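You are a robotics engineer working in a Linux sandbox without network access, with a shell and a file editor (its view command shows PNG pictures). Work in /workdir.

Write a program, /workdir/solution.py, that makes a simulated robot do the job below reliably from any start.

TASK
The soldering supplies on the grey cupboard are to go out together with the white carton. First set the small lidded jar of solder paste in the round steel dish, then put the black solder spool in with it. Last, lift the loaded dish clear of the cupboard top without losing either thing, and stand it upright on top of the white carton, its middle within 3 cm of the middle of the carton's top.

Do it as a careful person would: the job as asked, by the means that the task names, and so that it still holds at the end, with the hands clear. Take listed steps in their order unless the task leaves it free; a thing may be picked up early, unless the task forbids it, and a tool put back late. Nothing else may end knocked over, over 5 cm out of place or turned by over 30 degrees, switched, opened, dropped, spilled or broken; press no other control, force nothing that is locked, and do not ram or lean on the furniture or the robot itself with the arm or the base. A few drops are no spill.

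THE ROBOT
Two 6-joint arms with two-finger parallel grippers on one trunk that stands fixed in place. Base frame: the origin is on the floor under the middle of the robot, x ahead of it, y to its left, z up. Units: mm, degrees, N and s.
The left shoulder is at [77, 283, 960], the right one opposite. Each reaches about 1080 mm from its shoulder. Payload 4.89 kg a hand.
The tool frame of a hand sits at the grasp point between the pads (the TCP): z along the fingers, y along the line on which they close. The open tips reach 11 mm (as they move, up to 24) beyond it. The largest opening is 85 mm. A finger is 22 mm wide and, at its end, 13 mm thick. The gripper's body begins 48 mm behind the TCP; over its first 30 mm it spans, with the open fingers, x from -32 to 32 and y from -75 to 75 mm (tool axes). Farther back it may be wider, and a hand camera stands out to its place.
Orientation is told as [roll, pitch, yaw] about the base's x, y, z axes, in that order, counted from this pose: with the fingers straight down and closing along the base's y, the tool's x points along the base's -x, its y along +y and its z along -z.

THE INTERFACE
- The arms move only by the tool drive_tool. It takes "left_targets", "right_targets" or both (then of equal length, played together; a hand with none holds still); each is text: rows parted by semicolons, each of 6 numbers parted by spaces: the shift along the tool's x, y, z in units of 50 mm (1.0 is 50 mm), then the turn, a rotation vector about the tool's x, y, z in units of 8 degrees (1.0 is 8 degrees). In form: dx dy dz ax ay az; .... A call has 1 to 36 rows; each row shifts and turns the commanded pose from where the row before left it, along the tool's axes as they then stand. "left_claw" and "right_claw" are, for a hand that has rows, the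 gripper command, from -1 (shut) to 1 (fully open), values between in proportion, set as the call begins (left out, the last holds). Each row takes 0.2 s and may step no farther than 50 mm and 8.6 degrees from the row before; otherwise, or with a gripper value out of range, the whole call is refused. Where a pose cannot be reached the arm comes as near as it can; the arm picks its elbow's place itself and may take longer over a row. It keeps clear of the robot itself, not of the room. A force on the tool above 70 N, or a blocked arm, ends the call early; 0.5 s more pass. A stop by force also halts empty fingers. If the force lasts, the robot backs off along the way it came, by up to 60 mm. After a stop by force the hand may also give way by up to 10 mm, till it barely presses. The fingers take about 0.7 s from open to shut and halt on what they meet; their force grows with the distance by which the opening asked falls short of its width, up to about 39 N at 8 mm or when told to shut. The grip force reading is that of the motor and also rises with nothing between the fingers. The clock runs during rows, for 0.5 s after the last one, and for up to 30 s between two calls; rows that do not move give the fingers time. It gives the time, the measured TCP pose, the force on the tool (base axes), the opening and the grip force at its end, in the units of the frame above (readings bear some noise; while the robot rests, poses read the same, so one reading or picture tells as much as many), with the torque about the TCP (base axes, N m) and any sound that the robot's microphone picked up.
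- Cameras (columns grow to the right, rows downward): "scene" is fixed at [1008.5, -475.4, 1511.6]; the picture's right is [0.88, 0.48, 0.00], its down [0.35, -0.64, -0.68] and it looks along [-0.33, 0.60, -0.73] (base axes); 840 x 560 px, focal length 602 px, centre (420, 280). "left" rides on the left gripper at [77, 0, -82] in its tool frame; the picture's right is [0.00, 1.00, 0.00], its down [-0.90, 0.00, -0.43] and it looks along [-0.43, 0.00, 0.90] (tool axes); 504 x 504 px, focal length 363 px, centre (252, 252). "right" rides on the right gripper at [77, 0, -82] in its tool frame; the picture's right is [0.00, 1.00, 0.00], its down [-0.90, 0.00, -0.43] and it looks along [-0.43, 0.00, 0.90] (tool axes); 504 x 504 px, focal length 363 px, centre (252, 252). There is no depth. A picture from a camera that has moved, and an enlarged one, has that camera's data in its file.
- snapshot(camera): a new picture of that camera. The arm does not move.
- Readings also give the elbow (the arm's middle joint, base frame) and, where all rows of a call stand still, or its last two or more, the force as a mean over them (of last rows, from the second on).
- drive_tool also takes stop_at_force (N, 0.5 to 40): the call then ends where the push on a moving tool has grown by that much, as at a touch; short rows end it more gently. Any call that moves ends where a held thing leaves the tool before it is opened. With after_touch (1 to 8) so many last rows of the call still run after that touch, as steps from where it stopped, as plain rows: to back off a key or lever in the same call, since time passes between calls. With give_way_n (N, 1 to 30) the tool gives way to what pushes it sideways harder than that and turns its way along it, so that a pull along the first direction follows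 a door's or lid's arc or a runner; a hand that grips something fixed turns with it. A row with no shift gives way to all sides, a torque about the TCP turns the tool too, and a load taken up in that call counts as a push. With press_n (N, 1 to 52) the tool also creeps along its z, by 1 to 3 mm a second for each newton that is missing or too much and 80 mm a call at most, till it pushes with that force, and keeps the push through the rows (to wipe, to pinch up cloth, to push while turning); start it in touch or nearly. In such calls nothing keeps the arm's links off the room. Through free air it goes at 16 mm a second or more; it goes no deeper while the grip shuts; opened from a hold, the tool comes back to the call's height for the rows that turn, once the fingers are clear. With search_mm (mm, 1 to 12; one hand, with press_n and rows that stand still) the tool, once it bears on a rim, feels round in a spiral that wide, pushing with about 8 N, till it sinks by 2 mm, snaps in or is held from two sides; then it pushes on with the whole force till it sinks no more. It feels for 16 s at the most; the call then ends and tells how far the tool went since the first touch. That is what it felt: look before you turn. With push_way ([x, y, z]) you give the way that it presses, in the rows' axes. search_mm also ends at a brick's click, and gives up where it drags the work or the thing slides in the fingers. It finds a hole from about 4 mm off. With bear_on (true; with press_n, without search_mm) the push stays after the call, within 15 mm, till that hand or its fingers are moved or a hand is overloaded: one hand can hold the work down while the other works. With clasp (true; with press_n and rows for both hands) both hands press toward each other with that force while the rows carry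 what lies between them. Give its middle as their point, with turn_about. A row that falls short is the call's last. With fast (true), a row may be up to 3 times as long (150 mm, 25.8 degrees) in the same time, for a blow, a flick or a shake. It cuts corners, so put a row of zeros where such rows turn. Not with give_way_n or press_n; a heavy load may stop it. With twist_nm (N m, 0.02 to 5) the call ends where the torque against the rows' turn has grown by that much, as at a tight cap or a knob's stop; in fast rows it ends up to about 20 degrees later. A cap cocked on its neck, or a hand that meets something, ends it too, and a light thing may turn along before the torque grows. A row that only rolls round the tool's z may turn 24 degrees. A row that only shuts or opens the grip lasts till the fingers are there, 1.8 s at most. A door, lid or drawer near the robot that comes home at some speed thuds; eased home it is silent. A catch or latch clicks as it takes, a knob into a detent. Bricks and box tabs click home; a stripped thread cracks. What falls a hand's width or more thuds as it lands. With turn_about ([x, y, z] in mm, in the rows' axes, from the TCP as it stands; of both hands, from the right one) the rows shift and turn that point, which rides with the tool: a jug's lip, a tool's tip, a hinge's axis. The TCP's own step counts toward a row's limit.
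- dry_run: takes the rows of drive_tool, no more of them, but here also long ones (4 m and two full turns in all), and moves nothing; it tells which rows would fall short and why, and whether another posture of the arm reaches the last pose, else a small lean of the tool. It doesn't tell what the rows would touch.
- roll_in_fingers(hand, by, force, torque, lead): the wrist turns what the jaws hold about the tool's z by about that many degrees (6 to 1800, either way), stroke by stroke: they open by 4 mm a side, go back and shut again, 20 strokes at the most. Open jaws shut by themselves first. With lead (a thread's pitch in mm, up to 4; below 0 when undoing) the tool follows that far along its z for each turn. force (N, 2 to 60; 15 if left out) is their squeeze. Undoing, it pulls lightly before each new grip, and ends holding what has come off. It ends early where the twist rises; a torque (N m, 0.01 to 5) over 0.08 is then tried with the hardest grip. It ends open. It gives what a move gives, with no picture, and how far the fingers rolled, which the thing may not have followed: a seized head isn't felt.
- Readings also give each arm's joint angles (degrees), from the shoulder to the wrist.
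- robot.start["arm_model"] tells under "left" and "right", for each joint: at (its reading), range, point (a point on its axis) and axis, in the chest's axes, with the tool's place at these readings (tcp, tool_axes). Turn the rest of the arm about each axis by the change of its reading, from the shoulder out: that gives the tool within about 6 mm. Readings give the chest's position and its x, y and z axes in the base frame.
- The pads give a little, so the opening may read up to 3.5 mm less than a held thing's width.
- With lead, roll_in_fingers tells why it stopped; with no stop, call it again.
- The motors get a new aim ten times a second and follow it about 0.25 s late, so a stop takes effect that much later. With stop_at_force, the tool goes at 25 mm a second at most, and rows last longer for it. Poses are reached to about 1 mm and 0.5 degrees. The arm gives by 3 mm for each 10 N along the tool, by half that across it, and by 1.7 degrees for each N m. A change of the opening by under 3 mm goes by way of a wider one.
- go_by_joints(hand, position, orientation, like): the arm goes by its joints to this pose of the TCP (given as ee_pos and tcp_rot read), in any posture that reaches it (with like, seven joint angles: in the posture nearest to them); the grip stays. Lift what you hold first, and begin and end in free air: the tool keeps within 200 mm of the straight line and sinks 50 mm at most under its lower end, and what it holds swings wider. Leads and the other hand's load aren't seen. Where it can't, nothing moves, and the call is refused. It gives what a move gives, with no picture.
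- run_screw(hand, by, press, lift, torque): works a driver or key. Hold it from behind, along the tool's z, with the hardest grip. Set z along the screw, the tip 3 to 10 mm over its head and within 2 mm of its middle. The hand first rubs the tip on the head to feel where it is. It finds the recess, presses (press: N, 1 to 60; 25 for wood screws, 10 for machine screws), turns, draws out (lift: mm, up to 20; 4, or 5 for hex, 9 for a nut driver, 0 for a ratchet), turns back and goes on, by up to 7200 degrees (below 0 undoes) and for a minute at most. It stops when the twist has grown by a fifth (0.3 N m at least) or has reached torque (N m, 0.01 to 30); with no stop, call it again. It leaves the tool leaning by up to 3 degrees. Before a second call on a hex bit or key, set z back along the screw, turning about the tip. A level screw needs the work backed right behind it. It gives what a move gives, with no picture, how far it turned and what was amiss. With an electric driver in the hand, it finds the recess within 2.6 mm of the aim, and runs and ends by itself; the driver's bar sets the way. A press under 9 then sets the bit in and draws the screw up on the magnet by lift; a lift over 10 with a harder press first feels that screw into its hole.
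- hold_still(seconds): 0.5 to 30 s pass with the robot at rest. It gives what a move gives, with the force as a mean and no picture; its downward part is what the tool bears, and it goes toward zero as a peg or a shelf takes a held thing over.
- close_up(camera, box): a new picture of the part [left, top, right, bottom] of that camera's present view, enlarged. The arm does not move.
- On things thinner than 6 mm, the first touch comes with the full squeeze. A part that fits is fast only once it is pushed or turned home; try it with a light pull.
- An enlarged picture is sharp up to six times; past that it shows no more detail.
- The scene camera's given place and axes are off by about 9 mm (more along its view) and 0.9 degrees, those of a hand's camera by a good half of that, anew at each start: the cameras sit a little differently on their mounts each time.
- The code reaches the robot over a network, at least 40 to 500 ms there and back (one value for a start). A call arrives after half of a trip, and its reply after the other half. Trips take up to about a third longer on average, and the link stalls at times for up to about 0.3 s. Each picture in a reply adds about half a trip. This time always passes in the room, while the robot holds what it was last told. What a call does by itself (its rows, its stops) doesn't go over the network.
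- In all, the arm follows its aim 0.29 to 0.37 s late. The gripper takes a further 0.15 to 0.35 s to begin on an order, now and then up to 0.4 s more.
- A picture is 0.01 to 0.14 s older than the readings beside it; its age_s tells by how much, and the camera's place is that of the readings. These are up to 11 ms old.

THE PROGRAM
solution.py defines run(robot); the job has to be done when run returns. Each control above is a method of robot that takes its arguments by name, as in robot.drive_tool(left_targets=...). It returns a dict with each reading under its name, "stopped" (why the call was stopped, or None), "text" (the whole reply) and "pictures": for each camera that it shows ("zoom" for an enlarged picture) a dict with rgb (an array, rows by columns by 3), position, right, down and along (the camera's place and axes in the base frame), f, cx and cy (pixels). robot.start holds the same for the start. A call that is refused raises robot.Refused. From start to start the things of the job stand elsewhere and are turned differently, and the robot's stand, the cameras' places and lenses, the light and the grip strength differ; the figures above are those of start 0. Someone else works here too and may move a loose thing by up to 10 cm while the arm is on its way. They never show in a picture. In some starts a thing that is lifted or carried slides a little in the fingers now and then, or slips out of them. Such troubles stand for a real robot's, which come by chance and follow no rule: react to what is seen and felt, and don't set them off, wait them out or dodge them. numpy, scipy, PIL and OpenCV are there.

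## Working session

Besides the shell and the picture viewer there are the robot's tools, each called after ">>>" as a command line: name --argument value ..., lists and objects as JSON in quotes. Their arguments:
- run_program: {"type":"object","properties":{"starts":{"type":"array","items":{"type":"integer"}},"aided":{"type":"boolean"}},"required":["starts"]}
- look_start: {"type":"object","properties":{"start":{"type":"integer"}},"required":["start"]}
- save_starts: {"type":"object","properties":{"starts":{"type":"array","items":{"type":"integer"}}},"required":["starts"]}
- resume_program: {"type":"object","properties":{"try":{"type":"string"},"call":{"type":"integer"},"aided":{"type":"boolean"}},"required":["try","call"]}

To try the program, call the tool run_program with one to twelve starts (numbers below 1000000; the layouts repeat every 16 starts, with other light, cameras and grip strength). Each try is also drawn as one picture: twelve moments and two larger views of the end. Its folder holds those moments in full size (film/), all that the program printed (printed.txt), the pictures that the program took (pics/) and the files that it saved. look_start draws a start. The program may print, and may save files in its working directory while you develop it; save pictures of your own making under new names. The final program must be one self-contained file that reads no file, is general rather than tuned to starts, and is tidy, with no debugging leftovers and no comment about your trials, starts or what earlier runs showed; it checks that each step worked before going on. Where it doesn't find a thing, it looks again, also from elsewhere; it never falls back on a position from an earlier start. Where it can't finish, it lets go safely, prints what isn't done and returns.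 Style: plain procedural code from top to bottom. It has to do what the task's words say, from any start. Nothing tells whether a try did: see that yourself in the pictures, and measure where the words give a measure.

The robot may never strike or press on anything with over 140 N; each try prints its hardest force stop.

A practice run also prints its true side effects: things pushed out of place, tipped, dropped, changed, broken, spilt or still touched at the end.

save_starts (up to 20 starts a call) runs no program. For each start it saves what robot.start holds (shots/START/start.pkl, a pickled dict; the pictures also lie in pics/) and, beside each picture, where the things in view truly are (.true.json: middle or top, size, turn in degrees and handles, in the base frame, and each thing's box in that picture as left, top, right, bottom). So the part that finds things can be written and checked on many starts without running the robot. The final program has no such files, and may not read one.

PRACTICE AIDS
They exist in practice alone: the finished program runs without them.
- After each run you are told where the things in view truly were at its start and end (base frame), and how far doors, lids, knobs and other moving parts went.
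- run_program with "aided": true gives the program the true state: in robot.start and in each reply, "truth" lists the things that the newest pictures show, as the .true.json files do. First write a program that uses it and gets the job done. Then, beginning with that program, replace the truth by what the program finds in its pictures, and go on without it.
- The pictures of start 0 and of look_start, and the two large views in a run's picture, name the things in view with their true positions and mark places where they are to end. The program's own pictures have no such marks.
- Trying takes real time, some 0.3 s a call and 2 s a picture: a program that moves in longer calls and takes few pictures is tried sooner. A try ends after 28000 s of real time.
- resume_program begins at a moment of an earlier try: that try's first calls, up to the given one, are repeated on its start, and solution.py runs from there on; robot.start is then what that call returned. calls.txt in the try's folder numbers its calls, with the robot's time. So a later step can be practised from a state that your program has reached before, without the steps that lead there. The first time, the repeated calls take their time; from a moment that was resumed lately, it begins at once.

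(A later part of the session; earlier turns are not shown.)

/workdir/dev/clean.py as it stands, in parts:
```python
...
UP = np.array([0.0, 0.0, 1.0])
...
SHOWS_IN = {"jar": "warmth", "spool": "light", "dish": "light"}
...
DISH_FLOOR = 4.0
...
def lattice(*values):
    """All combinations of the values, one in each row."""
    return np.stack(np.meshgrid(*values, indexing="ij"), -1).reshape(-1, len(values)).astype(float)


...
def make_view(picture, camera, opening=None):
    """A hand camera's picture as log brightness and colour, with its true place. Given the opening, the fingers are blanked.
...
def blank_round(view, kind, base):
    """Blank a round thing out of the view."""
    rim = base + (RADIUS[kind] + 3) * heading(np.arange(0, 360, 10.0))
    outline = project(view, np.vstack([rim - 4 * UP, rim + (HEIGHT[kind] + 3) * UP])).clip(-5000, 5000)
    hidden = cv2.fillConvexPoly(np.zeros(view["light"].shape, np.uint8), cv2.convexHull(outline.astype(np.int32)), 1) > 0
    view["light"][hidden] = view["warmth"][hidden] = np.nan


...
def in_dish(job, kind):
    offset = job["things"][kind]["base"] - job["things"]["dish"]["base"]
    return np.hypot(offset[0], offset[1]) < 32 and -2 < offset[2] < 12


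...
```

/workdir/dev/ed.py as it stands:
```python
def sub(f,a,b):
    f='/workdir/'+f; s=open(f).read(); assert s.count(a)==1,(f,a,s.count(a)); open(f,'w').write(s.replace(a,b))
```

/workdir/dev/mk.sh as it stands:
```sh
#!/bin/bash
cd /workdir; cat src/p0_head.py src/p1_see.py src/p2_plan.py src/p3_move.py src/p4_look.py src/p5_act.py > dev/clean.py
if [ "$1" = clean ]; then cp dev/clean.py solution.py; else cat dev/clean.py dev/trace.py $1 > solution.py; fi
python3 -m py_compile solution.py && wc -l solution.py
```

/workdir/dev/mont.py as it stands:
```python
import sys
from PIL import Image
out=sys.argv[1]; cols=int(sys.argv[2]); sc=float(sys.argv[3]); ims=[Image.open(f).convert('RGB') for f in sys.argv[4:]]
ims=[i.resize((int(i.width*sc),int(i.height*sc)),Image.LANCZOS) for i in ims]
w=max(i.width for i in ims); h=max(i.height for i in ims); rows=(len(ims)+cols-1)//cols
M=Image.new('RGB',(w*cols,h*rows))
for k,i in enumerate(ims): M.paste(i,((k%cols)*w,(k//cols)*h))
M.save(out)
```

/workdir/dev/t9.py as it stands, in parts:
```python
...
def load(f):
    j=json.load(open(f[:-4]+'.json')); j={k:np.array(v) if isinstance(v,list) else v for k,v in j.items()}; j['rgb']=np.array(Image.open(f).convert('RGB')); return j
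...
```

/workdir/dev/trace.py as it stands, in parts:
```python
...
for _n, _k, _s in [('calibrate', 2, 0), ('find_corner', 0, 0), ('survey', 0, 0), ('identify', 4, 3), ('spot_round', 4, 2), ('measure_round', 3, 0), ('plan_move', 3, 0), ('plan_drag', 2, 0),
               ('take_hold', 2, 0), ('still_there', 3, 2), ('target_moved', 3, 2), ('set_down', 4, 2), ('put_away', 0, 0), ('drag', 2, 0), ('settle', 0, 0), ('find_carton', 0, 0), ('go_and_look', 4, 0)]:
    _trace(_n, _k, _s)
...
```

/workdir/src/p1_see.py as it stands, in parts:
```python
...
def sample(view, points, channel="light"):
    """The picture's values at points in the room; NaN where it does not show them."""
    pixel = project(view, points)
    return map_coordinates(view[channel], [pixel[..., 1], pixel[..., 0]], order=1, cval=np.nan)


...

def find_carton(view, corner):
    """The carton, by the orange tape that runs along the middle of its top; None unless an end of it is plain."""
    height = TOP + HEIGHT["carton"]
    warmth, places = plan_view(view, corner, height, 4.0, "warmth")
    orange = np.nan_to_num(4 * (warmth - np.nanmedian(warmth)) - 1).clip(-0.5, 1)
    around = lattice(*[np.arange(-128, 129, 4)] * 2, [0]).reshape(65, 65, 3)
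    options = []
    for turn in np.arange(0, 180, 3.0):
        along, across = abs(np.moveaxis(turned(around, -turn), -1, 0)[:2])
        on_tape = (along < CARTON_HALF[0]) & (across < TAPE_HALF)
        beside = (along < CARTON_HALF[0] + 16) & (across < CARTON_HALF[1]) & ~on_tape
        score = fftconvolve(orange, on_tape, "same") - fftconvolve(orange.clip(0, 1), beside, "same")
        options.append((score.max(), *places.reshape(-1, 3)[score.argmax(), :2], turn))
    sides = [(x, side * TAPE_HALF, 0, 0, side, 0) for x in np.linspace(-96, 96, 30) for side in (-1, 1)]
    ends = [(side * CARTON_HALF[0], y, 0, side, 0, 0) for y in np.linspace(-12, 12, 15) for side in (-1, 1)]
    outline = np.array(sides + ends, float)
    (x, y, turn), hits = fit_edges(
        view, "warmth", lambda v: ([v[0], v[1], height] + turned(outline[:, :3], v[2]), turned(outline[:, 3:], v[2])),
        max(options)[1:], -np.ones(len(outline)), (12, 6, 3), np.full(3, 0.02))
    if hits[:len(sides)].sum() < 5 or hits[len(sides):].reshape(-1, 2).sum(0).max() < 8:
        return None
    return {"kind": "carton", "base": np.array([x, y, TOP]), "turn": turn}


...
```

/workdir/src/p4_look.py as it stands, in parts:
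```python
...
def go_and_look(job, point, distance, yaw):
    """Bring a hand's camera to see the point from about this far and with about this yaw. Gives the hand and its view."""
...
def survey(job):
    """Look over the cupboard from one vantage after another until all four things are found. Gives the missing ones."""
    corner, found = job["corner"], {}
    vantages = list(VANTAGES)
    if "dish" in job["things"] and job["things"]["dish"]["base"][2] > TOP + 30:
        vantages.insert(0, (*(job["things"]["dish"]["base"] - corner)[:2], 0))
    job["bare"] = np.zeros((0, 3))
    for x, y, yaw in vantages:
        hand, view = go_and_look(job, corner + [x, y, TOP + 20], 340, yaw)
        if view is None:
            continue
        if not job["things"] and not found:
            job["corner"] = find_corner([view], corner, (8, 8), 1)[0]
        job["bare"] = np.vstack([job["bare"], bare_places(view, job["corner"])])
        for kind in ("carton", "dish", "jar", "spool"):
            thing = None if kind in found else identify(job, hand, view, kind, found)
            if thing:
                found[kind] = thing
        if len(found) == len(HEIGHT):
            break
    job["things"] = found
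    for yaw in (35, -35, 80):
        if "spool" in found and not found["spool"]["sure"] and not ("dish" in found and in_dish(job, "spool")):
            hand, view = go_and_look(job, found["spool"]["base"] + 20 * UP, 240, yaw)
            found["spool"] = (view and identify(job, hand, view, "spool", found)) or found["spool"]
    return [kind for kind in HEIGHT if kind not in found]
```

```bash
cd /workdir && for p in "141 100 180" "141 228 250" "142 115 135" "142 175 200"; do set -- $p; echo "== $1"; awk -v a=$2 -v b=$3 '$1+0>=a && $1+0<=b' runs/024_start$1/trace.txt | grep -v -e spot_round -e measure_round -e find_carton -e settle| cut -c1-230; done
```

```text
== 141
103.2    drive left [957.8, 63.5, 831.9] [0.0, -20.2, -50.0] F [0.7, 0.2, 0.9] open 40.3 
105.1 take_hold spool -> True 
115.7    TRUTH ('jar', [875.0, -22.0, 818.0], -90.0, 0) ('dish', [899.0, -26.0, 818.0], -91.0, 0) ('spool', [892.0, 132.0, 855.0], -102.0, 1) ('screens', [857.0, -202.0, 830.0], 100.0, 0)
118.8    drive left [892.7, 117.8, 838.2] [-0.2, -20.1, 70.1] F [0.3, -0.2, -1.1] open 40.3 
123.9    drive left [892.8, 117.8, 834.1] [-0.2, -20.1, 70.1] F [0.8, -0.2, 1.0] open 40.3 stopped in row 6 (left hand): the force on the tool changed by as much as was asked; the c
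125.7    drive left [892.8, 117.8, 834.1] [-0.2, -20.1, 70.1] F [-0.6, -0.3, 0.4] open 46.4 
128.9 set_down {left 0 -20 [8.2 0.1 -31.9] 53.50 0.73 -50.00} [895.0 126.0 800.0] -> True 
132.1    drive left [819.5, 19.9, 1037.6] [0.1, -10.0, 0.1] F [-1.0, 1.2, 0.4] open 85.2 
134.5    TRUTH ('jar', [875.0, -22.0, 818.0], -90.0, 0) ('dish', [899.0, -26.0, 818.0], -91.0, 0) ('spool', [893.0, 133.0, 815.0], -102.0, 0) ('screens', [857.0, -202.0, 830.0], 100.0, 0)
134.5 go_and_look [915.0 20.0 820.0] 340 0 -> (left .) 
134.5 identify carton -> {carton [856.4 -203.1 800.0] 99.07} 
134.5 identify dish -> {dish [898.9 -25.6 799.7] 0.00} 
134.5 identify jar -> {jar [874.8 -21.7 803.9] 0.00} 
134.5 identify spool -> {spool [896.3 127.5 799.9] 123.00 True} 
134.5 survey  -> () (2s)
134.5 plan_move spool dish_spots -> (inf None None) (3s)
134.5 plan_move spool table_spots -> (3.86 {left 0 -10 [2.3 0.0 -31.3] 53.50 0.04 -40.00} [896.3 127.5 799.9 -10.0 0.8]) (5s)
134.5 plan_drag spool -> (0.38 left [886.4 127.5 847.2 0.0 0.0 -40.0] [-42.3 15.4 0.0]) 
134.5    drive left [819.5, 19.9, 1037.6] [0.1, -10.0, 0.1] F [-0.2, 0.8, -0.1] open 53.3 
149.3    TRUTH ('jar', [875.0, -22.0, 818.0], -90.0, 0) ('dish', [899.0, -26.0, 818.0], -91.0, 0) ('spool', [893.0, 133.0, 815.0], -102.0, 0) ('screens', [857.0, -202.0, 830.0], 100.0, 0)
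149.3 still_there spool -> [0.0 -0.1 0.0] 
152.5    drive left [893.8, 129.3, 831.8] [0.0, -9.8, -39.7] F [0.3, -0.7, -0.4] open 53.3 
157.6    drive left [893.9, 128.5, 830.9] [0.0, -9.8, -39.7] F [1.0, 0.2, 0.0] open 40.3 
159.5 take_hold spool -> True 
163.8    TRUTH ('jar', [875.0, -22.0, 818.0], -90.0, 0) ('dish', [899.0, -26.0, 818.0], -91.0, 0) ('spool', [891.0, 131.0, 856.0], -72.0, 0) ('screens', [857.0, -202.0, 830.0], 100.0, 0)
167.0    drive left [893.2, 128.5, 837.1] [0.0, -9.9, -9.8] F [-0.4, 0.8, 0.1] open 40.3 
172.1    drive left [893.5, 127.9, 830.8] [0.0, -9.9, -9.8] F [0.3, 0.5, 1.2] open 40.3 stopped in row 9 (left hand): the force on the tool changed by as much as was asked; the c
174.4    drive left [893.5, 127.9, 830.8] [0.0, -9.9, -9.8] F [-0.2, -0.1, 0.1] open 46.5 
177.4 set_down {left 0 -10 [3.0 0.0 -30.8] 53.50 0.04 -40.00} [896.3 127.5 799.9] -> True 
179.5    drive left [818.7, 19.7, 1036.5] [0.0, -10.0, -0.2] F [1.3, 0.1, -0.5] open 85.2 
== 141
229.1    drive left [918.8, 18.2, 835.4] [-9.6, -29.5, -25.1] F [-0.1, 0.4, -0.6] open 18.4 
234.2    drive left [918.9, 18.2, 834.3] [-9.5, -29.5, -25.1] F [0.1, -0.1, 1.0] open 7.2 
236.1 take_hold dish -> True 
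236.1    drive left [919.6, 17.3, 907.2] [-9.4, -29.5, -25.2] F [0.4, 0.1, 0.6] open 0.0 stopped in row 7 (left hand): the held thing left the tool; the commanded pose is now the 
238.5    drive left [919.7, 17.4, 907.1] [-9.4, -29.5, -25.2] F [-0.5, 0.3, 0.1] open 16.9 
241.8 put_away  -> None 
244.4    drive left [819.7, 19.9, 1036.3] [-0.1, -10.1, 0.0] F [-0.8, 0.6, 0.2] open 84.5 
247.2    TRUTH ('jar', [884.0, -22.0, 818.0], -98.0, 0) ('dish', [910.0, -21.0, 818.0], -90.0, 0) ('spool', [915.0, -34.0, 819.0], -106.0, 0) ('screens', [857.0, -202.0, 830.0], 100.0, 0)
247.2 go_and_look [915.0 20.0 820.0] 340 0 -> (left .) 
247.2 identify carton -> {carton [856.7 -202.9 800.0] 99.20} 
247.2 identify dish -> {dish [910.0 -20.5 799.9] 0.00} 
247.2 identify jar -> {jar [884.1 -21.7 803.9] 0.00} 
247.2 identify spool -> {spool [918.1 -39.2 803.9] 120.00 True} 
247.2 survey  -> () (2s)
247.2 plan_move dish carton_spots -> (2.88 {left -8.30 -30 [6.5 -47.8 -35.1] 18.50 1.00 -20.00} [856.7 -202.9 860.0 -20.0 -0.0]) 
247.2    drive left [819.7, 19.9, 1036.3] [-0.1, -10.1, 0.0] F [0.9, 0.2, 1.1] open 18.9 
== 142
115.5    drive left [923.4, 207.1, 831.2] [0.0, -9.9, 9.8] F [0.3, -0.4, 0.2] open 53.5 
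120.3    drive left [923.3, 207.2, 832.5] [0.0, -10.0, 9.8] F [-0.3, 0.5, 0.4] open 40.8 
122.2 take_hold spool -> True 
122.2    drive left [923.1, 207.6, 878.3] [0.0, -10.1, 9.8] F [0.0, 0.8, 1.2] open 0.2 stopped in row 4 (left hand): the held thing left the tool; the commanded pose is now the 
124.2    drive left [923.1, 207.5, 878.4] [0.0, -10.1, 9.8] F [-0.4, -0.2, -0.3] open 45.7 
127.3 put_away  -> None 
129.4    drive left [812.6, 70.9, 1051.7] [0.0, 0.0, -0.2] F [1.0, 0.7, -1.1] open 85.1 
131.7    TRUTH ('jar', [797.0, 145.0, 818.0], -89.0, 0) ('dish', [821.0, 142.0, 818.0], 78.0, 0) ('spool', [921.0, 212.0, 815.0], -43.0, 0) ('screens', [829.0, -173.0, 830.0], 90.0, 0)
131.7 go_and_look [869.0 71.0 820.0] 340 0 -> (left .) 
131.7 identify carton -> {carton [831.7 -173.3 800.0] 90.10} 
131.7 identify dish -> {dish [824.3 142.0 799.6] 0.00} 
131.7 identify jar -> {jar [800.1 145.7 804.0] 0.00} 
131.7 identify spool -> {spool [931.3 213.5 800.5] 180.00 True} 
131.7 survey  -> () (2s)
131.7 plan_move spool dish_spots -> (6.06 {left 0 0 [5.5 0.0 -29.7] 53.50 0.41 20.00} [839.9 133.0 803.6 -30.0 -0.0]) 
131.7    drive left [812.6, 70.9, 1051.7] [0.0, 0.0, -0.2] F [-0.7, 0.5, 1.0] open 53.9 
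== 142
181.5    TRUTH ('jar', [798.0, 145.0, 818.0], -89.0, 0) ('dish', [821.0, 142.0, 818.0], 78.0, 0) ('spool', [834.0, 138.0, 819.0], -94.0, 0) ('screens', [829.0, -173.0, 830.0], 90.0, 0)
181.5 still_there dish -> [-2.1 -1.0 0.2] 
183.5    drive right [806.0, 96.3, 836.5] [8.3, 0.1, -20.1] F [0.0, -0.6, -0.2] open 12.4 
185.8    drive right [806.3, 96.3, 837.0] [8.5, 0.1, -20.2] F [0.5, -0.3, 1.6] open 5.4 
187.2 take_hold dish -> True 
189.3    drive right [805.9, 97.5, 908.9] [8.3, 0.1, -20.1] F [-0.2, 0.0, 0.4] open 16.7 
192.2 put_away  -> None 
194.3    drive right [774.0, 71.0, 1036.4] [0.0, -10.0, -0.2] F [-0.1, 0.8, -0.3] open 85.0 
197.1    TRUTH ('jar', [795.0, 138.0, 818.0], -85.0, 0) ('dish', [815.0, 123.0, 818.0], 84.0, 0) ('spool', [831.0, 130.0, 819.0], -96.0, 0) ('screens', [829.0, -173.0, 830.0], 90.0, 0)
197.1 go_and_look [869.0 71.0 820.0] 340 0 -> (right .) 
197.1 identify carton -> {carton [829.4 -175.2 800.0] 90.14} 
197.1 identify dish -> {dish [816.3 121.7 799.5] 0.00} 
197.1 identify jar -> {jar [795.2 137.0 803.9] 0.00} 
197.1 identify spool -> {spool [835.8 124.5 804.0] 131.00 False} 
197.1 survey  -> () (2s)
197.1 plan_move dish carton_spots -> (1.08 {right 8.30 0 [0.0 48.1 -36.8] 18.50 0.04 -20.00} [829.4 -175.2 860.0 -20.0 -0.0]) 
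197.1    drive right [774.0, 71.0, 1036.5] [0.0, -10.0, -0.2] F [-1.3, 0.0, 0.5] open 17.9 
```

```bash
cd /workdir && python3 - <<'EOF'
import sys; sys.path.insert(0,'dev')
from ed import sub
sub('src/p1_see.py', '''def find_carton(view, corner):''', '''def askew_in_dish(view, kind, dish):
    """The jar or the spool where it lies askew in the dish and shows only by its colour; None if there is too little of that."""
    places = lattice(np.arange(-42, 43, 2), np.arange(-42, 43, 2), [20])
    places = dish["base"] + places[np.hypot(places[:, 0], places[:, 1]) < 42]
    sign, contrast, area = {"jar": (1, 0.25, 50), "spool": (-1, 0.7, 400)}[kind]
    channel = SHOWS_IN[kind]
    patch = places[sign * (sample(view, places, channel) - np.nanmedian(view[channel])) > contrast]
    if 4 * len(patch) < area:
        return None
    return {"kind": kind, "base": patch.mean(0) + (DISH_FLOOR - 20) * UP, "turn": 0.0, "sure": False}


def find_carton(view, corner):''')
sub('src/p4_look.py', '''    job["things"] = found
    for yaw in''', '''    job["things"] = found
    for kind in ("jar", "spool"):
        if kind not in found and "dish" in found:
            view = go_and_look(job, found["dish"]["base"] + 20 * UP, 340, 0)[1]
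            thing = view and askew_in_dish(view, kind, found["dish"])
            if thing:
                found[kind] = thing
    for yaw in''')
sub('dev/trace.py', "('find_carton', 0, 0),", "('find_carton', 0, 0), ('askew_in_dish', 2, 0),")
EOF
cat dev/ed.py
(cat dev/x3.py; echo 'LOSE="spool"') > /tmp/x.py; dev/mk.sh /tmp/x.py; ls runs | tail -40 | tr '\n' ' '
```

```text
def sub(f,a,b):
    f='/workdir/'+f; s=open(f).read(); assert s.count(a)==1,(f,a,s.count(a)); open(f,'w').write(s.replace(a,b))
1183 solution.py
018_start87 018_start88 018_start89 018_start90 018_start91 019_start104 019_start105 019_start106 019_start107 019_start108 019_start109 019_start110 019_start92 019_start93 019_start94 019_start95 019_start99 020_start99 021_start112 021_start113 021_start114 021_start116 021_start117 021_start118 021_start119 021_start127 022_start119 023_start119 024_start119 024_start128 024_start129 024_start131 024_start136 024_start137 024_start138 024_start139 024_start140 024_start141 024_start142 024_start99 
```

>>> run_program --starts '[144,145,146,148,149,150,151,159]' --aided true

```text
start 144: the program ran to its end; ended at 241 s after 132 calls; force stops 0; side effects: none; picture: runs/025_start144/film.png
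truly, at the start (base frame, mm): solder paste jar middle [920.0, 150.0, 814.0], turned -90.0 degrees; steel dish middle [834.0, 44.0, 818.0], turned 55.0 degrees; solder spool middle [844.0, 171.0, 815.0], turned -29.0 degrees; sealed carton of phone screens middle [830.0, -140.0, 830.0], turned -90.0 degrees; flat battery middle [850.0, 260.0, 802.0], turned -94.0 degrees; new battery middle [850.0, 350.0, 802.0], turned -84.0 degrees; lid middle [920.0, 150.0, 825.0], turned -90.0 degrees
truly, at the end (base frame, mm): solder paste jar middle [810.0, -130.0, 878.0], turned -111.0 degrees; steel dish middle [832.0, -141.0, 878.0], turned 32.0 degrees; solder spool middle [844.0, -139.0, 879.0], turned -16.0 degrees; sealed carton of phone screens middle [830.0, -140.0, 830.0], turned -90.0 degrees
truly, parts that move: buzzers drawer slides from 0 (shut) to 113 (open) mm: 0 at the start, 0 to 0 on the way, 0 at the end; shields drawer slides from 0 (shut) to 113 (open) mm: -0 at the start, -0 to -0 on the way, -0 at the end; speakers drawer slides from 0 (shut) to 113 (open) mm: -0 at the start, -0 to -0 on the way, -0 at the end; flex strips drawer slides from 0 (shut) to 113 (open) mm: 0 at the start, 0 to 0 on the way, 0 at the end; sockets drawer slides from 0 (shut) to 113 (open) mm: -0 at the start, -0 to -0 on the way, -0 at the end; antennas drawer slides from 0 (shut) to 113 (open) mm: -0 at the start, -0 to -0 on the way, -0 at the end; picks drawer slides from 0 (shut) to 113 (open) mm: 0 at the start, 0 to 0 on the way, 0 at the end; sim trays drawer slides from 0 (shut) to 113 (open) mm: 0 at the start, 0 to 0 on the way, 0 at the end
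The jar and the spool are in the dish, and the dish stands on the middle of the carton.

start 145: the program ran to its end; ended at 177 s after 100 calls; force stops 0; side effects: none; picture: runs/025_start145/film.png
truly, at the start (base frame, mm): solder paste jar middle [920.0, 100.0, 814.0], turned -90.0 degrees; steel dish middle [850.0, 0.0, 818.0], turned -90.0 degrees; solder spool middle [796.0, 101.0, 815.0], turned 60.0 degrees; sealed carton of phone screens middle [830.0, -190.0, 830.0], turned -90.0 degrees
truly, at the end (base frame, mm): solder paste jar middle [825.0, 4.0, 818.0], turned -101.0 degrees; steel dish middle [849.0, -1.0, 818.0], turned -91.0 degrees; solder spool middle [845.0, 77.0, 827.0], turned 44.0 degrees; sealed carton of phone screens middle [830.0, -190.0, 830.0], turned -90.0 degrees
truly, parts that move: buzzers drawer slides from 0 (shut) to 113 (open) mm: 0 at the start, 0 to 0 on the way, 0 at the end; shields drawer slides from 0 (shut) to 113 (open) mm: -0 at the start, -0 to -0 on the way, -0 at the end; speakers drawer slides from 0 (shut) to 113 (open) mm: -0 at the start, -0 to -0 on the way, -0 at the end; flex strips drawer slides from 0 (shut) to 113 (open) mm: 0 at the start, 0 to 0 on the way, 0 at the end; sockets drawer slides from 0 (shut) to 113 (open) mm: -0 at the start, -0 to -0 on the way, -0 at the end; antennas drawer slides from 0 (shut) to 113 (open) mm: -0 at the start, -0 to -0 on the way, -0 at the end; picks drawer slides from 0 (shut) to 113 (open) mm: 0 at the start, 0 to 0 on the way, 0 at the end; sim trays drawer slides from 0 (shut) to 113 (open) mm: 0 at the start, 0 to 0 on the way, 0 at the end
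the job is not finished: could not find the spool

start 146: the program ran to its end; ended at 256 s after 152 calls; force stops 0; side effects: none; picture: runs/025_start146/film.png
truly, at the start (base frame, mm): solder paste jar middle [920.0, 150.0, 814.0], turned -90.0 degrees; steel dish middle [850.0, 50.0, 818.0], turned -90.0 degrees; solder spool middle [801.0, 176.0, 815.0], turned 179.0 degrees; sealed carton of phone screens middle [830.0, -140.0, 830.0], turned -90.0 degrees; new battery middle [850.0, 350.0, 802.0], turned -84.0 degrees; flat battery middle [850.0, 260.0, 802.0], turned -94.0 degrees
truly, at the end (base frame, mm): solder paste jar middle [808.0, -139.0, 878.0], turned -84.0 degrees; steel dish middle [833.0, -140.0, 878.0], turned -85.0 degrees; solder spool middle [848.0, -136.0, 879.0], turned -153.0 degrees; sealed carton of phone screens middle [830.0, -140.0, 830.0], turned -90.0 degrees
truly, parts that move: buzzers drawer slides from 0 (shut) to 113 (open) mm: 0 at the start, 0 to 0 on the way, 0 at the end; shields drawer slides from 0 (shut) to 113 (open) mm: -0 at the start, -0 to -0 on the way, -0 at the end; speakers drawer slides from 0 (shut) to 113 (open) mm: -0 at the start, -0 to -0 on the way, -0 at the end; flex strips drawer slides from 0 (shut) to 113 (open) mm: 0 at the start, 0 to 0 on the way, 0 at the end; sockets drawer slides from 0 (shut) to 113 (open) mm: -0 at the start, -0 to -0 on the way, -0 at the end; antennas drawer slides from 0 (shut) to 113 (open) mm: -0 at the start, -0 to -0 on the way, -0 at the end; picks drawer slides from 0 (shut) to 113 (open) mm: 0 at the start, 0 to 0 on the way, 0 at the end; sim trays drawer slides from 0 (shut) to 113 (open) mm: 0 at the start, 0 to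 0 on the way, 0 at the end
The jar and the spool are in the dish, and the dish stands on the middle of the carton.

start 148: the program ran to its end; ended at 189 s after 96 calls; force stops 0; side effects: solder spool on the floor; picture: runs/025_start148/film.png
truly, at the start (base frame, mm): solder paste jar middle [920.0, 150.0, 814.0], turned -90.0 degrees; steel dish middle [850.0, 50.0, 818.0], turned -90.0 degrees; solder spool middle [804.0, 183.0, 815.0], turned 176.0 degrees; sealed carton of phone screens middle [830.0, -140.0, 830.0], turned -90.0 degrees; blue keypad phone middle [830.0, -310.0, 806.0], turned -90.0 degrees
truly, at the end (base frame, mm): solder paste jar middle [822.0, 54.0, 818.0], turned -90.0 degrees; steel dish middle [847.0, 50.0, 818.0], turned -89.0 degrees; solder spool middle [249.0, 459.0, 10.0], turned 39.0 degrees; sealed carton of phone screens middle [830.0, -140.0, 830.0], turned -90.0 degrees
truly, parts that move: buzzers drawer slides from 0 (shut) to 113 (open) mm: 0 at the start, 0 to 0 on the way, 0 at the end; shields drawer slides from 0 (shut) to 113 (open) mm: -0 at the start, -0 to -0 on the way, -0 at the end; sockets drawer slides from 0 (shut) to 113 (open) mm: -0 at the start, -0 to -0 on the way, -0 at the end; antennas drawer slides from 0 (shut) to 113 (open) mm: -0 at the start, -0 to -0 on the way, -0 at the end; picks drawer slides from 0 (shut) to 113 (open) mm: 0 at the start, 0 to 0 on the way, 0 at the end; lenses drawer slides from 0 (shut) to 113 (open) mm: -0 at the start, -0 to -0 on the way, -0 at the end; mics drawer slides from 0 (shut) to 113 (open) mm: 0 at the start, 0 to 0 on the way, 0 at the end; odds drawer slides from 0 (shut) to 113 (open) mm: -0 at the start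, -0 to -0 on the way, -0 at the end
the job is not finished: could not find the spool

start 149: the program ran to its end; ended at 163 s after 98 calls; force stops 0; side effects: none; picture: runs/025_start149/film.png
truly, at the start (base frame, mm): solder paste jar middle [920.0, 200.0, 814.0], turned -90.0 degrees; steel dish middle [807.0, 98.0, 818.0], turned 92.0 degrees; solder spool middle [851.0, 212.0, 815.0], turned 144.0 degrees; sealed carton of phone screens middle [822.0, -97.0, 830.0], turned -82.0 degrees; blue keypad phone middle [830.0, -260.0, 806.0], turned -90.0 degrees
truly, at the end (base frame, mm): solder paste jar middle [782.0, 103.0, 818.0], turned -90.0 degrees; steel dish middle [807.0, 98.0, 818.0], turned 92.0 degrees; solder spool middle [810.0, 102.0, 821.0], turned 117.0 degrees; sealed carton of phone screens middle [822.0, -97.0, 830.0], turned -82.0 degrees
truly, parts that move: buzzers drawer slides from 0 (shut) to 113 (open) mm: 0 at the start, 0 to 0 on the way, 0 at the end; shields drawer slides from 0 (shut) to 113 (open) mm: -0 at the start, -0 to -0 on the way, -0 at the end; speakers drawer slides from 0 (shut) to 113 (open) mm: -0 at the start, -0 to -0 on the way, -0 at the end; flex strips drawer slides from 0 (shut) to 113 (open) mm: 0 at the start, 0 to 0 on the way, 0 at the end; sockets drawer slides from 0 (shut) to 113 (open) mm: -0 at the start, -0 to -0 on the way, -0 at the end; antennas drawer slides from 0 (shut) to 113 (open) mm: -0 at the start, -0 to -0 on the way, -0 at the end; picks drawer slides from 0 (shut) to 113 (open) mm: 0 at the start, 0 to 0 on the way, 0 at the end; sim trays drawer slides from 0 (shut) to 113 (open) mm: 0 at the start, 0 to 0 on the way, 0 at the end
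the job is not finished: could not find the spool

start 150: the program ran to its end; ended at 195 s after 103 calls; force stops 0; side effects: none; picture: runs/025_start150/film.png
truly, at the start (base frame, mm): solder paste jar middle [920.0, 100.0, 814.0], turned -90.0 degrees; steel dish middle [911.0, 9.0, 818.0], turned 81.0 degrees; solder spool middle [795.0, 40.0, 815.0], turned -5.0 degrees; sealed carton of phone screens middle [830.0, -190.0, 830.0], turned -90.0 degrees; new battery middle [850.0, 300.0, 802.0], turned -84.0 degrees; flat battery middle [850.0, 210.0, 802.0], turned -94.0 degrees
truly, at the end (base frame, mm): solder paste jar middle [888.0, 14.0, 818.0], turned -90.0 degrees; steel dish middle [911.0, 9.0, 818.0], turned 81.0 degrees; solder spool middle [783.0, 46.0, 810.0], turned 140.0 degrees; sealed carton of phone screens middle [830.0, -190.0, 830.0], turned -90.0 degrees
truly, parts that move: buzzers drawer slides from 0 (shut) to 113 (open) mm: 0 at the start, 0 to 0 on the way, 0 at the end; shields drawer slides from 0 (shut) to 113 (open) mm: -0 at the start, -0 to -0 on the way, -0 at the end; speakers drawer slides from 0 (shut) to 113 (open) mm: -0 at the start, -0 to -0 on the way, -0 at the end; flex strips drawer slides from 0 (shut) to 113 (open) mm: 0 at the start, 0 to 0 on the way, 0 at the end; sockets drawer slides from 0 (shut) to 113 (open) mm: -0 at the start, -0 to -0 on the way, -0 at the end; antennas drawer slides from 0 (shut) to 113 (open) mm: -0 at the start, -0 to -0 on the way, -0 at the end; picks drawer slides from 0 (shut) to 113 (open) mm: 0 at the start, 0 to 0 on the way, 0 at the end; sim trays drawer slides from 0 (shut) to 113 (open) mm: 0 at the start, 0 to 0 on the way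, 0 at the end
the job is not finished: could not find the spool

start 151: the program ran to its end; ended at 150 s after 101 calls; force stops 0; side effects: none; picture: runs/025_start151/film.png
truly, at the start (base frame, mm): solder paste jar middle [920.0, 100.0, 814.0], turned -90.0 degrees; steel dish middle [823.0, -4.0, 818.0], turned 78.0 degrees; solder spool middle [844.0, 118.0, 815.0], turned -5.0 degrees; sealed carton of phone screens middle [830.0, -190.0, 830.0], turned -90.0 degrees; new battery middle [850.0, 300.0, 802.0], turned -84.0 degrees; flat battery middle [850.0, 210.0, 802.0], turned -94.0 degrees; blue keypad phone middle [830.0, -360.0, 806.0], turned -90.0 degrees
truly, at the end (base frame, mm): solder paste jar middle [796.0, -2.0, 818.0], turned -90.0 degrees; steel dish middle [820.0, -4.0, 818.0], turned 77.0 degrees; solder spool middle [914.0, 58.0, 817.0], turned 179.0 degrees; sealed carton of phone screens middle [830.0, -190.0, 830.0], turned -90.0 degrees
truly, parts that move: buzzers drawer slides from 0 (shut) to 113 (open) mm: 0 at the start, 0 to 0 on the way, 0 at the end; shields drawer slides from 0 (shut) to 113 (open) mm: -0 at the start, -0 to -0 on the way, -0 at the end; speakers drawer slides from 0 (shut) to 113 (open) mm: -0 at the start, -0 to -0 on the way, -0 at the end; flex strips drawer slides from 0 (shut) to 113 (open) mm: 0 at the start, 0 to 0 on the way, 0 at the end; sockets drawer slides from 0 (shut) to 113 (open) mm: -0 at the start, -0 to -0 on the way, -0 at the end; antennas drawer slides from 0 (shut) to 113 (open) mm: -0 at the start, -0 to -0 on the way, -0 at the end; picks drawer slides from 0 (shut) to 113 (open) mm: 0 at the start, 0 to 0 on the way, 0 at the end; sim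 trays drawer slides from 0 (shut) to 113 (open) mm: 0 at the start, 0 to 0 on the way, 0 at the end
the job is not finished: could not find the spool

start 159: the program ran to its end; ended at 149 s after 98 calls; force stops 0; side effects: none; picture: runs/025_start159/film.png
truly, at the start (base frame, mm): solder paste jar middle [870.0, 150.0, 814.0], turned -90.0 degrees; steel dish middle [764.0, 53.0, 818.0], turned 12.0 degrees; solder spool middle [803.0, 173.0, 815.0], turned -79.0 degrees; sealed carton of phone screens middle [780.0, -140.0, 830.0], turned -90.0 degrees; flat battery middle [800.0, 260.0, 802.0], turned -94.0 degrees; new battery middle [800.0, 350.0, 802.0], turned -84.0 degrees; lid middle [870.0, 150.0, 825.0], turned -90.0 degrees; blue keypad phone middle [780.0, -310.0, 806.0], turned -90.0 degrees
truly, at the end (base frame, mm): solder paste jar middle [789.0, -116.0, 878.0], turned 155.0 degrees; steel dish middle [781.0, -141.0, 878.0], turned -90.0 degrees; solder spool middle [799.0, -147.0, 879.0], turned -153.0 degrees; sealed carton of phone screens middle [780.0, -140.0, 830.0], turned -90.0 degrees
truly, parts that move: buzzers drawer slides from 0 (shut) to 113 (open) mm: 0 at the start, 0 to 0 on the way, 0 at the end; shields drawer slides from 0 (shut) to 113 (open) mm: -0 at the start, -0 to -0 on the way, -0 at the end; speakers drawer slides from 0 (shut) to 113 (open) mm: -0 at the start, -0 to -0 on the way, -0 at the end; flex strips drawer slides from 0 (shut) to 113 (open) mm: 0 at the start, 0 to 0 on the way, 0 at the end; sockets drawer slides from 0 (shut) to 113 (open) mm: -0 at the start, -0 to -0 on the way, -0 at the end; antennas drawer slides from 0 (shut) to 113 (open) mm: -0 at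 the start, -0 to -0 on the way, -0 at the end; picks drawer slides from 0 (shut) to 113 (open) mm: 0 at the start, 0 to 0 on the way, 0 at the end; sim trays drawer slides from 0 (shut) to 113 (open) mm: 0 at the start, 0 to 0 on the way, 0 at the end
The jar and the spool are in the dish, and the dish stands on the middle of the carton.
```

```bash
cd /workdir && for d in runs/01[0-9]_* runs/024_*; do [ -f $d/trace.txt ] || continue; if grep -q "put_away" $d/trace.txt && ! grep -q LOSE $d/trace.txt; then echo "== $d"; grep -B4 "put_away" $d/trace.txt | grep -e take_hold -e drive -e put_away | cut -c1-150; fi; done; grep -A12 -e "askew" runs/025_start149/trace.txt | cut -c1-220 | tail -8;  grep -e "TRUTH" runs/025_start149/trace.txt | cut -c1-220 | tail -1
```

```text
== runs/011_start48
189.2    drive left [826.6, 93.1, 836.8] [-8.4, 0.2, 10.0] F [0.7, 0.3, 0.6] open 3.0 
190.9 take_hold dish -> True 
190.9    drive left [827.5, 91.6, 902.1] [-8.3, 0.2, 9.9] F [1.0, 0.4, 0.9] open 0.0 stopped in row 7 (left hand): the held thing left the tool; the c
193.3    drive left [827.4, 91.2, 902.1] [-8.3, 0.2, 9.9] F [1.2, 0.5, 0.1] open 16.8 
197.0 put_away  -> None 
220.8    drive left [825.1, 91.8, 838.0] [-8.5, -10.1, 11.7] F [0.5, -0.6, 0.5] open 4.1 
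222.3 take_hold dish -> True 
224.5    drive left [823.9, 91.5, 908.9] [-8.3, -10.1, 11.7] F [-0.5, 0.9, -0.8] open 17.0 
228.1 put_away  -> None 
289.3    drive left [830.9, 98.4, 845.8] [-8.3, -10.2, 1.3] F [-0.3, 0.0, -1.6] open 2.9 stopped in row 8 (left hand): the force on the tool changed b
292.0    drive left [831.0, 98.4, 845.8] [-8.3, -10.2, 1.3] F [-0.2, -0.2, -1.8] open 2.9 stopped in row 3 (left hand): the force on the tool changed 
293.4    drive left [831.2, 98.5, 845.8] [-8.3, -10.2, 1.5] F [0.0, -0.5, 0.1] open 16.8 
296.9 put_away  -> None 
360.6    drive left [835.6, 100.7, 849.3] [-8.4, -10.0, 1.5] F [0.3, 0.1, 0.0] open 3.0 stopped in row 8 (left hand): the force on the tool changed by
363.3    drive left [835.1, 100.7, 848.8] [-8.5, -10.0, 1.6] F [0.8, 0.1, -0.2] open 3.0 stopped in row 3 (left hand): the force on the tool changed b
364.6    drive left [834.4, 100.3, 848.7] [-8.0, -9.9, 1.5] F [0.6, 0.0, 0.9] open 16.8 
368.0 put_away  -> None 
389.9    drive left [835.4, 100.4, 836.8] [-8.2, -9.6, 1.3] F [0.7, 0.0, 0.6] open 3.7 
391.4 take_hold dish -> True 
393.7    drive left [835.5, 100.3, 909.1] [-8.1, -9.6, 1.2] F [0.2, -0.6, 0.2] open 16.9 
397.2 put_away  -> None 
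== runs/012_start52
 83.1    drive left [802.0, 182.5, 829.4] [-0.3, 0.2, -119.8] F [0.1, 0.0, 0.8] open 40.3 
 85.4 take_hold spool -> True 
 87.1    drive left [848.9, 68.2, 876.4] [-0.2, 0.4, -46.6] F [0.1, -1.1, 1.0] open 0.1 stopped in row 26 (left hand): the held thing left the tool; t
 93.0    drive left [848.9, 68.6, 876.7] [-0.2, 0.3, -46.7] F [0.9, -0.7, 0.7] open 46.5 
 96.7 put_away  -> None 
== runs/015_start57
218.8    drive left [858.9, 79.2, 836.5] [-8.4, -9.9, -28.6] F [0.4, 0.5, -0.2] open 4.3 
220.3 take_hold dish -> True 
220.3    drive left [859.1, 78.1, 893.8] [-8.5, -9.8, -28.6] F [0.6, 0.1, 0.1] open 0.0 stopped in row 7 (left hand): the held thing left the tool; th
222.5    drive left [859.2, 77.8, 895.0] [-8.5, -9.9, -28.6] F [-0.3, 0.1, 0.8] open 16.8 
225.8 put_away  -> None 
302.7    drive left [851.7, 81.5, 835.5] [-8.6, -19.8, -17.0] F [0.3, 0.0, 0.7] open 5.9 
304.4 take_hold dish -> True 
306.4    drive left [852.1, 81.5, 907.8] [-9.0, -20.1, -16.9] F [-0.6, 0.0, -0.3] open 17.1 
309.8 put_away  -> None 
== runs/015_start65
 81.5    drive left [790.8, 101.9, 831.9] [0.0, -10.0, 60.1] F [0.6, -0.7, 0.5] open 40.7 
 83.8 take_hold spool -> True 
 85.5    drive left [791.5, 102.6, 876.4] [0.0, -9.9, 60.1] F [-0.1, -0.1, 0.5] open 0.1 stopped in row 1 (left hand): the held thing left the tool; t
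 86.5    drive left [791.6, 102.6, 876.3] [0.0, -9.9, 60.1] F [0.5, 0.0, 0.7] open 46.1 
 90.2 put_away  -> None 
== runs/016_start67
223.4    drive left [802.1, 112.8, 836.9] [-8.3, -9.7, 1.4] F [-0.8, 0.5, 0.5] open 4.6 
225.1 take_hold dish -> True 
227.2    drive left [802.4, 112.7, 909.3] [-8.4, -9.7, 1.4] F [-0.8, 0.8, -1.6] open 16.8 
230.6 put_away  -> None 
== runs/019_start105
176.8    drive left [768.2, 369.6, 832.3] [0.0, -40.2, 39.7] F [0.3, -0.1, 2.2] open 40.8 
179.0 take_hold spool -> True 
180.9    drive left [780.9, 245.6, 874.5] [-0.1, -40.1, 32.8] F [0.0, 0.6, -0.3] open 0.0 stopped in row 10 (left hand): the held thing left the tool;
183.8    drive left [780.3, 246.2, 875.2] [0.0, -40.1, 32.8] F [0.6, 0.6, -0.2] open 45.7 
187.7 put_away  -> None 
314.9    drive left [865.3, 73.1, 837.2] [-8.7, -10.0, -38.4] F [1.3, -1.0, 0.3] open 5.0 
316.7 take_hold dish -> True 
319.1    drive left [864.8, 71.7, 909.2] [-8.5, -10.0, -38.5] F [0.3, -0.6, -0.2] open 16.5 
322.7 put_away  -> None 
== runs/019_start93
103.7    drive left [958.7, 62.8, 832.5] [0.0, -19.9, -50.2] F [-0.3, 0.3, -0.4] open 40.4 
105.8 take_hold spool -> True 
105.8    drive left [958.9, 61.9, 871.6] [0.1, -20.0, -50.2] F [-0.2, -0.8, 0.3] open 0.0 stopped in row 4 (left hand): the held thing left the tool; 
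108.2    drive left [958.9, 61.9, 871.6] [0.1, -20.0, -50.2] F [0.0, 0.0, 0.5] open 45.9 
111.7 put_away  -> None 
180.2    drive left [867.7, 128.3, 833.3] [0.4, -19.9, -20.0] F [-0.6, -0.2, 1.0] open 40.9 
182.3 take_hold spool -> True 
183.9    drive left [867.8, 128.2, 877.1] [0.4, -19.9, -20.0] F [0.3, -0.5, -0.4] open 0.3 stopped in row 2 (left hand): the held thing left the tool;
185.0    drive left [867.8, 128.3, 877.1] [0.4, -19.9, -20.0] F [0.6, 0.2, -0.7] open 45.6 
188.6 put_away  -> None 
== runs/024_start141
234.2    drive left [918.9, 18.2, 834.3] [-9.5, -29.5, -25.1] F [0.1, -0.1, 1.0] open 7.2 
236.1 take_hold dish -> True 
236.1    drive left [919.6, 17.3, 907.2] [-9.4, -29.5, -25.2] F [0.4, 0.1, 0.6] open 0.0 stopped in row 7 (left hand): the held thing left the tool; t
238.5    drive left [919.7, 17.4, 907.1] [-9.4, -29.5, -25.2] F [-0.5, 0.3, 0.1] open 16.9 
241.8 put_away  -> None 
== runs/024_start142
120.3    drive left [923.3, 207.2, 832.5] [0.0, -10.0, 9.8] F [-0.3, 0.5, 0.4] open 40.8 
122.2 take_hold spool -> True 
122.2    drive left [923.1, 207.6, 878.3] [0.0, -10.1, 9.8] F [0.0, 0.8, 1.2] open 0.2 stopped in row 4 (left hand): the held thing left the tool; the
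124.2    drive left [923.1, 207.5, 878.4] [0.0, -10.1, 9.8] F [-0.4, -0.2, -0.3] open 45.7 
127.3 put_away  -> None 
185.8    drive right [806.3, 96.3, 837.0] [8.5, 0.1, -20.2] F [0.5, -0.3, 1.6] open 5.4 
187.2 take_hold dish -> True 
189.3    drive right [805.9, 97.5, 908.9] [8.3, 0.1, -20.1] F [-0.2, 0.0, 0.4] open 16.7 
192.2 put_away  -> None 
159.1 askew_in_dish spool -> None 
159.1 survey  -> (spool) (8s)
159.1    TRUTH ('jar', [782.0, 103.0, 818.0], -90.0, 0) ('dish', [807.0, 98.0, 818.0], 92.0, 0) ('spool', [810.0, 102.0, 821.0], 117.0, 90) ('screens', [822.0, -97.0, 830.0], -82.0, 0)
```

```bash
cd /workdir && cat dev/pic.py; python3 dev/pic.py 025_start149 159.1
```

```text
"""pic.py RUN time[,time..] : pictures near those times with blanked parts darkened -> /tmp/m.png"""
import sys,pickle,numpy as np,os
sys.path.insert(0,'dev'); from clean import *
from PIL import Image
fs=[]
for run,ts in zip(sys.argv[1::2],sys.argv[2::2]):
    D=pickle.load(open(f'runs/{run}/log.pkl','rb'))
    for t in ts.split(','):
        zoom=t.endswith('z'); t=float(t.rstrip('z'))
        for p in D['log']:
            if abs(p['time']-t)<0.06 and (p['call']=='close_up')==zoom:
                h=p['args']['camera']; pic=p['pictures']['zoom' if zoom else h]
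                v=make_view(pic,D['mount'][h],p['opening']); im=np.asarray(pic['rgb']).copy(); im[np.isnan(v['light'])]//=2
                fs.append(f'/tmp/p{len(fs)}.png'); Image.fromarray(im).resize((504,504)).save(fs[-1])
os.system('python3 dev/mont.py /tmp/m.png %d 1 '%min(len(fs),3)+' '.join(fs))
```

View /tmp/m.png

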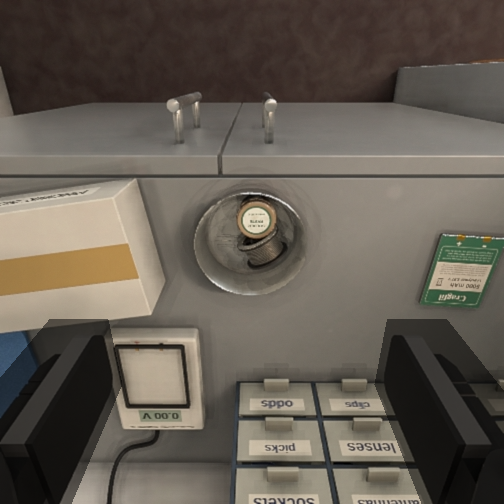

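```bash
cd /workdir && cat > dev/t20.py <<'EOF'
import sys,pickle,glob,numpy as np
sys.path.insert(0,'dev'); from clean import *
rows=[]
for f in sorted(glob.glob('runs/01[5-9]*/log.pkl')+glob.glob('runs/02[1-9]*/log.pkl')):
    D=pickle.load(open(f,'rb'))
    for p in D['log']:
        if p['call']!='snapshot' or 'truth' not in p or p['opening']<80: continue
        T={t['name']:t for t in p['truth']}; h=p['args']['camera']
        if 'steel dish' not in T or 'solder paste jar' not in T or h not in D['mount']: continue
        d=np.array(T['steel dish']['centre'])-[0,0,18]
        if T['steel dish']['tilt']>3: continue
        v=make_view(p['pictures'][h],D['mount'][h],p['opening'])
        ray=d-v['origin']
        if -ray[2]/np.linalg.norm(ray)<0.85: continue
        ins=lambda n: n in T and np.hypot(*(np.array(T[n]['centre'])-d)[:2])<40 and T[n]['centre'][2]-d[2]<40
        if not ins('solder paste jar'): continue
        P=lattice(np.arange(-44,45,1.5),np.arange(-44,45,1.5),[20]); P=P[np.hypot(P[:,0],P[:,1])<40]
        if not np.isfinite(sample(v,d+P)).all(): continue
        j=np.array(T['solder paste jar']['centre'])-[0,0,14]
        ref=np.nanmedian(v['light'])
        blank_round(v,'jar',j)
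        far=np.linalg.norm((d+P-j)[:,:2],axis=1)>27
        L=sample(v,d+P)[far]; m=np.nanmedian(L)
        rows.append((f.split('/')[1],p['time'],ins('solder spool'),T.get('solder spool',{}).get('tilt'),*[2.25*(L<ref-c).sum() for c in (0.5,0.7,0.9)],*[2.25*(L<m-c).sum() for c in (0.5,0.7)]))
for s in (0,1):
    A=np.array([r[4:] for r in rows if r[2]==s]); print('spool',s,len(A)); print(np.percentile(A,[0,5,50,90,95,99,100],axis=0).T.round())
for r in rows:
    if r[2] and r[3]>5: print(r)
EOF
python3 dev/t20.py
```

```text
spool 0 153
[[  0.   0.   0.  76. 215. 596. 844.]
 [  0.   0.   0.   0. 121. 444. 767.]
 [  0.   0.   0.   0.  76. 385. 652.]
 [  0.   0.   2. 130. 162. 483. 776.]
 [  0.   0.   0.   0. 128. 430. 686.]]
spool 1 109
[[ 238.  687.  880. 1074. 1174. 1216. 1298.]
 [  50.  363.  695.  813.  850. 1004. 1026.]
 [   2.  234.  542.  660.  684.  862.  925.]
 [  61.  331.  691.  797.  846.  936.  950.]
 [   4.  201.  558.  666.  696.  764.  850.]]
('021_start114', 135.9, np.True_, 90, np.float64(762.75), np.float64(351.0), np.float64(229.5), np.float64(276.75), np.float64(184.5))
('021_start114', 162.4, np.True_, 90, np.float64(684.0), np.float64(326.25), np.float64(166.5), np.float64(229.5), np.float64(103.5))
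('021_start114', 167.7, np.True_, 90, np.float64(670.5), np.float64(380.25), np.float64(240.75), np.float64(411.75), np.float64(263.25))
('021_start119', 237.2, np.True_, 11, np.float64(1199.25), np.float64(1026.0), np.float64(924.75), np.float64(940.5), np.float64(702.0))
('021_start119', 256.2, np.True_, 11, np.float64(884.25), np.float64(787.5), np.float64(648.0), np.float64(839.25), np.float64(747.0))
('021_start119', 261.3, np.True_, 11, np.float64(873.0), np.float64(812.25), np.float64(632.25), np.float64(850.5), np.float64(758.25))
('025_start144', 121.5, np.True_, 19, np.float64(1127.25), np.float64(933.75), np.float64(702.0), np.float64(866.25), np.float64(666.0))
('025_start144', 141.0, np.True_, 19, np.float64(1298.25), np.float64(1008.0), np.float64(605.25), np.float64(546.75), np.float64(393.75))
('025_start144', 152.0, np.True_, 19, np.float64(1093.5), np.float64(954.0), np.float64(756.0), np.float64(879.75), np.float64(600.75))
('025_start144', 158.9, np.True_, 19, np.float64(1023.75), np.float64(823.5), np.float64(564.75), np.float64(819.0), np.float64(558.0))
('025_start144', 186.1, np.True_, 19, np.float64(1084.5), np.float64(857.25), np.float64(582.75), np.float64(666.0), np.float64(472.5))
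('025_start149', 109.8, np.True_, 90, np.float64(357.75), np.float64(132.75), np.float64(49.5), np.float64(94.5), np.float64(24.75))
('025_start149', 125.3, np.True_, 90, np.float64(238.5), np.float64(49.5), np.float64(2.25), np.float64(60.75), np.float64(4.5))
('025_start149', 130.7, np.True_, 90, np.float64(317.25), np.float64(166.5), np.float64(92.25), np.float64(189.0), np.float64(101.25))
('025_start149', 159.1, np.True_, 90, np.float64(598.5), np.float64(245.25), np.float64(153.0), np.float64(236.25), np.float64(139.5))
```

```bash
cd /workdir && python3 - <<'EOF'
import sys,re; sys.path.insert(0,'dev')
from ed import sub
s=open('src/p1_see.py').read()
a=s.index('def askew_in_dish'); b=s.index('def find_carton')
s=s[:a]+'''def spool_askew(view, dish, jar):
    """The spool where it lies askew beside the jar in the dish and shows only as dark patches; None if there are too few."""
    places = lattice(np.arange(-40, 41, 2), np.arange(-40, 41, 2), [20])
    places = dish + places[np.hypot(places[:, 0], places[:, 1]) < 40]
    blank_round(view, "jar", jar)
    dark = sample(view, places[np.linalg.norm((places - jar)[:, :2], axis=1) > 27]) < np.nanmedian(view["light"]) - 0.5
    if 4 * dark.sum() < 220:
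        return None
    return {"kind": "spool", "base": jar + 1.5 * (dish - jar) * [1, 1, 0], "turn": 0.0, "sure": False}


'''+s[b:]
open('src/p1_see.py','w').write(s)
sub('src/p4_look.py', '''    for kind in ("jar", "spool"):
        if kind not in found and "dish" in found:
            view = go_and_look(job, found["dish"]["base"] + 20 * UP, 340, 0)[1]
            thing = view and askew_in_dish(view, kind, found["dish"])
            if thing:
                found[kind] = thing
''', '''    if {"jar", "dish"} <= set(found) and "spool" not in found and in_dish(job, "jar"):
        view = go_and_look(job, found["dish"]["base"] + 20 * UP, 340, 0)[1]
        spool = view and spool_askew(view, found["dish"]["base"], found["jar"]["base"])
        if spool:
            found["spool"] = spool
''')
sub('dev/trace.py', "('askew_in_dish', 2, 0),", "('spool_askew', 0, 0),")
EOF
(cat dev/x3.py; echo 'LOSE="spool"') > /tmp/x.py; dev/mk.sh /tmp/x.py; grep -n "" runs/025_start149/calls.txt | tail -5; for s in 145 150 151; do grep TRUTH runs/025_start$s/trace.txt | tail -1 | cut -c1-220; done; python3 dev/sm.py 025_start144 025_start146 025_start159
```

```text
1181 solution.py
94:94 154.8 s snapshot
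95:95 158.1 s drive_tool
96:96 159.1 s drive_tool
97:97 159.3 s snapshot
98:98 163.1 s drive_tool
172.8    TRUTH ('jar', [825.0, 4.0, 818.0], -101.0, 0) ('dish', [849.0, -1.0, 818.0], -91.0, 0) ('spool', [845.0, 77.0, 827.0], 44.0, 90) ('screens', [830.0, -190.0, 830.0], -90.0, 0)
189.5    TRUTH ('jar', [888.0, 14.0, 818.0], -90.0, 0) ('dish', [911.0, 9.0, 818.0], 81.0, 0) ('spool', [783.0, 46.0, 810.0], 140.0, 174) ('screens', [830.0, -190.0, 830.0], -90.0, 0)
146.1    TRUTH ('jar', [796.0, -2.0, 818.0], -90.0, 0) ('dish', [820.0, -4.0, 818.0], 77.0, 0) ('spool', [914.0, 58.0, 817.0], 179.0, 90) ('screens', [830.0, -190.0, 830.0], -90.0, 0)
== 025_start144
[1v] jar+ down(l p-10 y-10 z804) [1v] spool+ PUTAWAY@116.7 [9v] dish+ down(r p-10 y50 z860) [1v]
== 025_start146
[1v] jar+ down(l p-10 y-10 z805) [1v] spool+ STOP@89.9: the held thing left the too PUTAWAY@94.8 [1v] spool+ PUTAWAY@142.3 [4v] spool+ down(l p0 y40 z804) [1v] dish+ down(l p-10 y0 z860) [1v]
== 025_start159
[1v] jar+ down(l p-10 y0 z804) [1v] spool+ PUTAWAY@95.2 [1v] dish+ down(l p-10 y60 z860) [1v]
```

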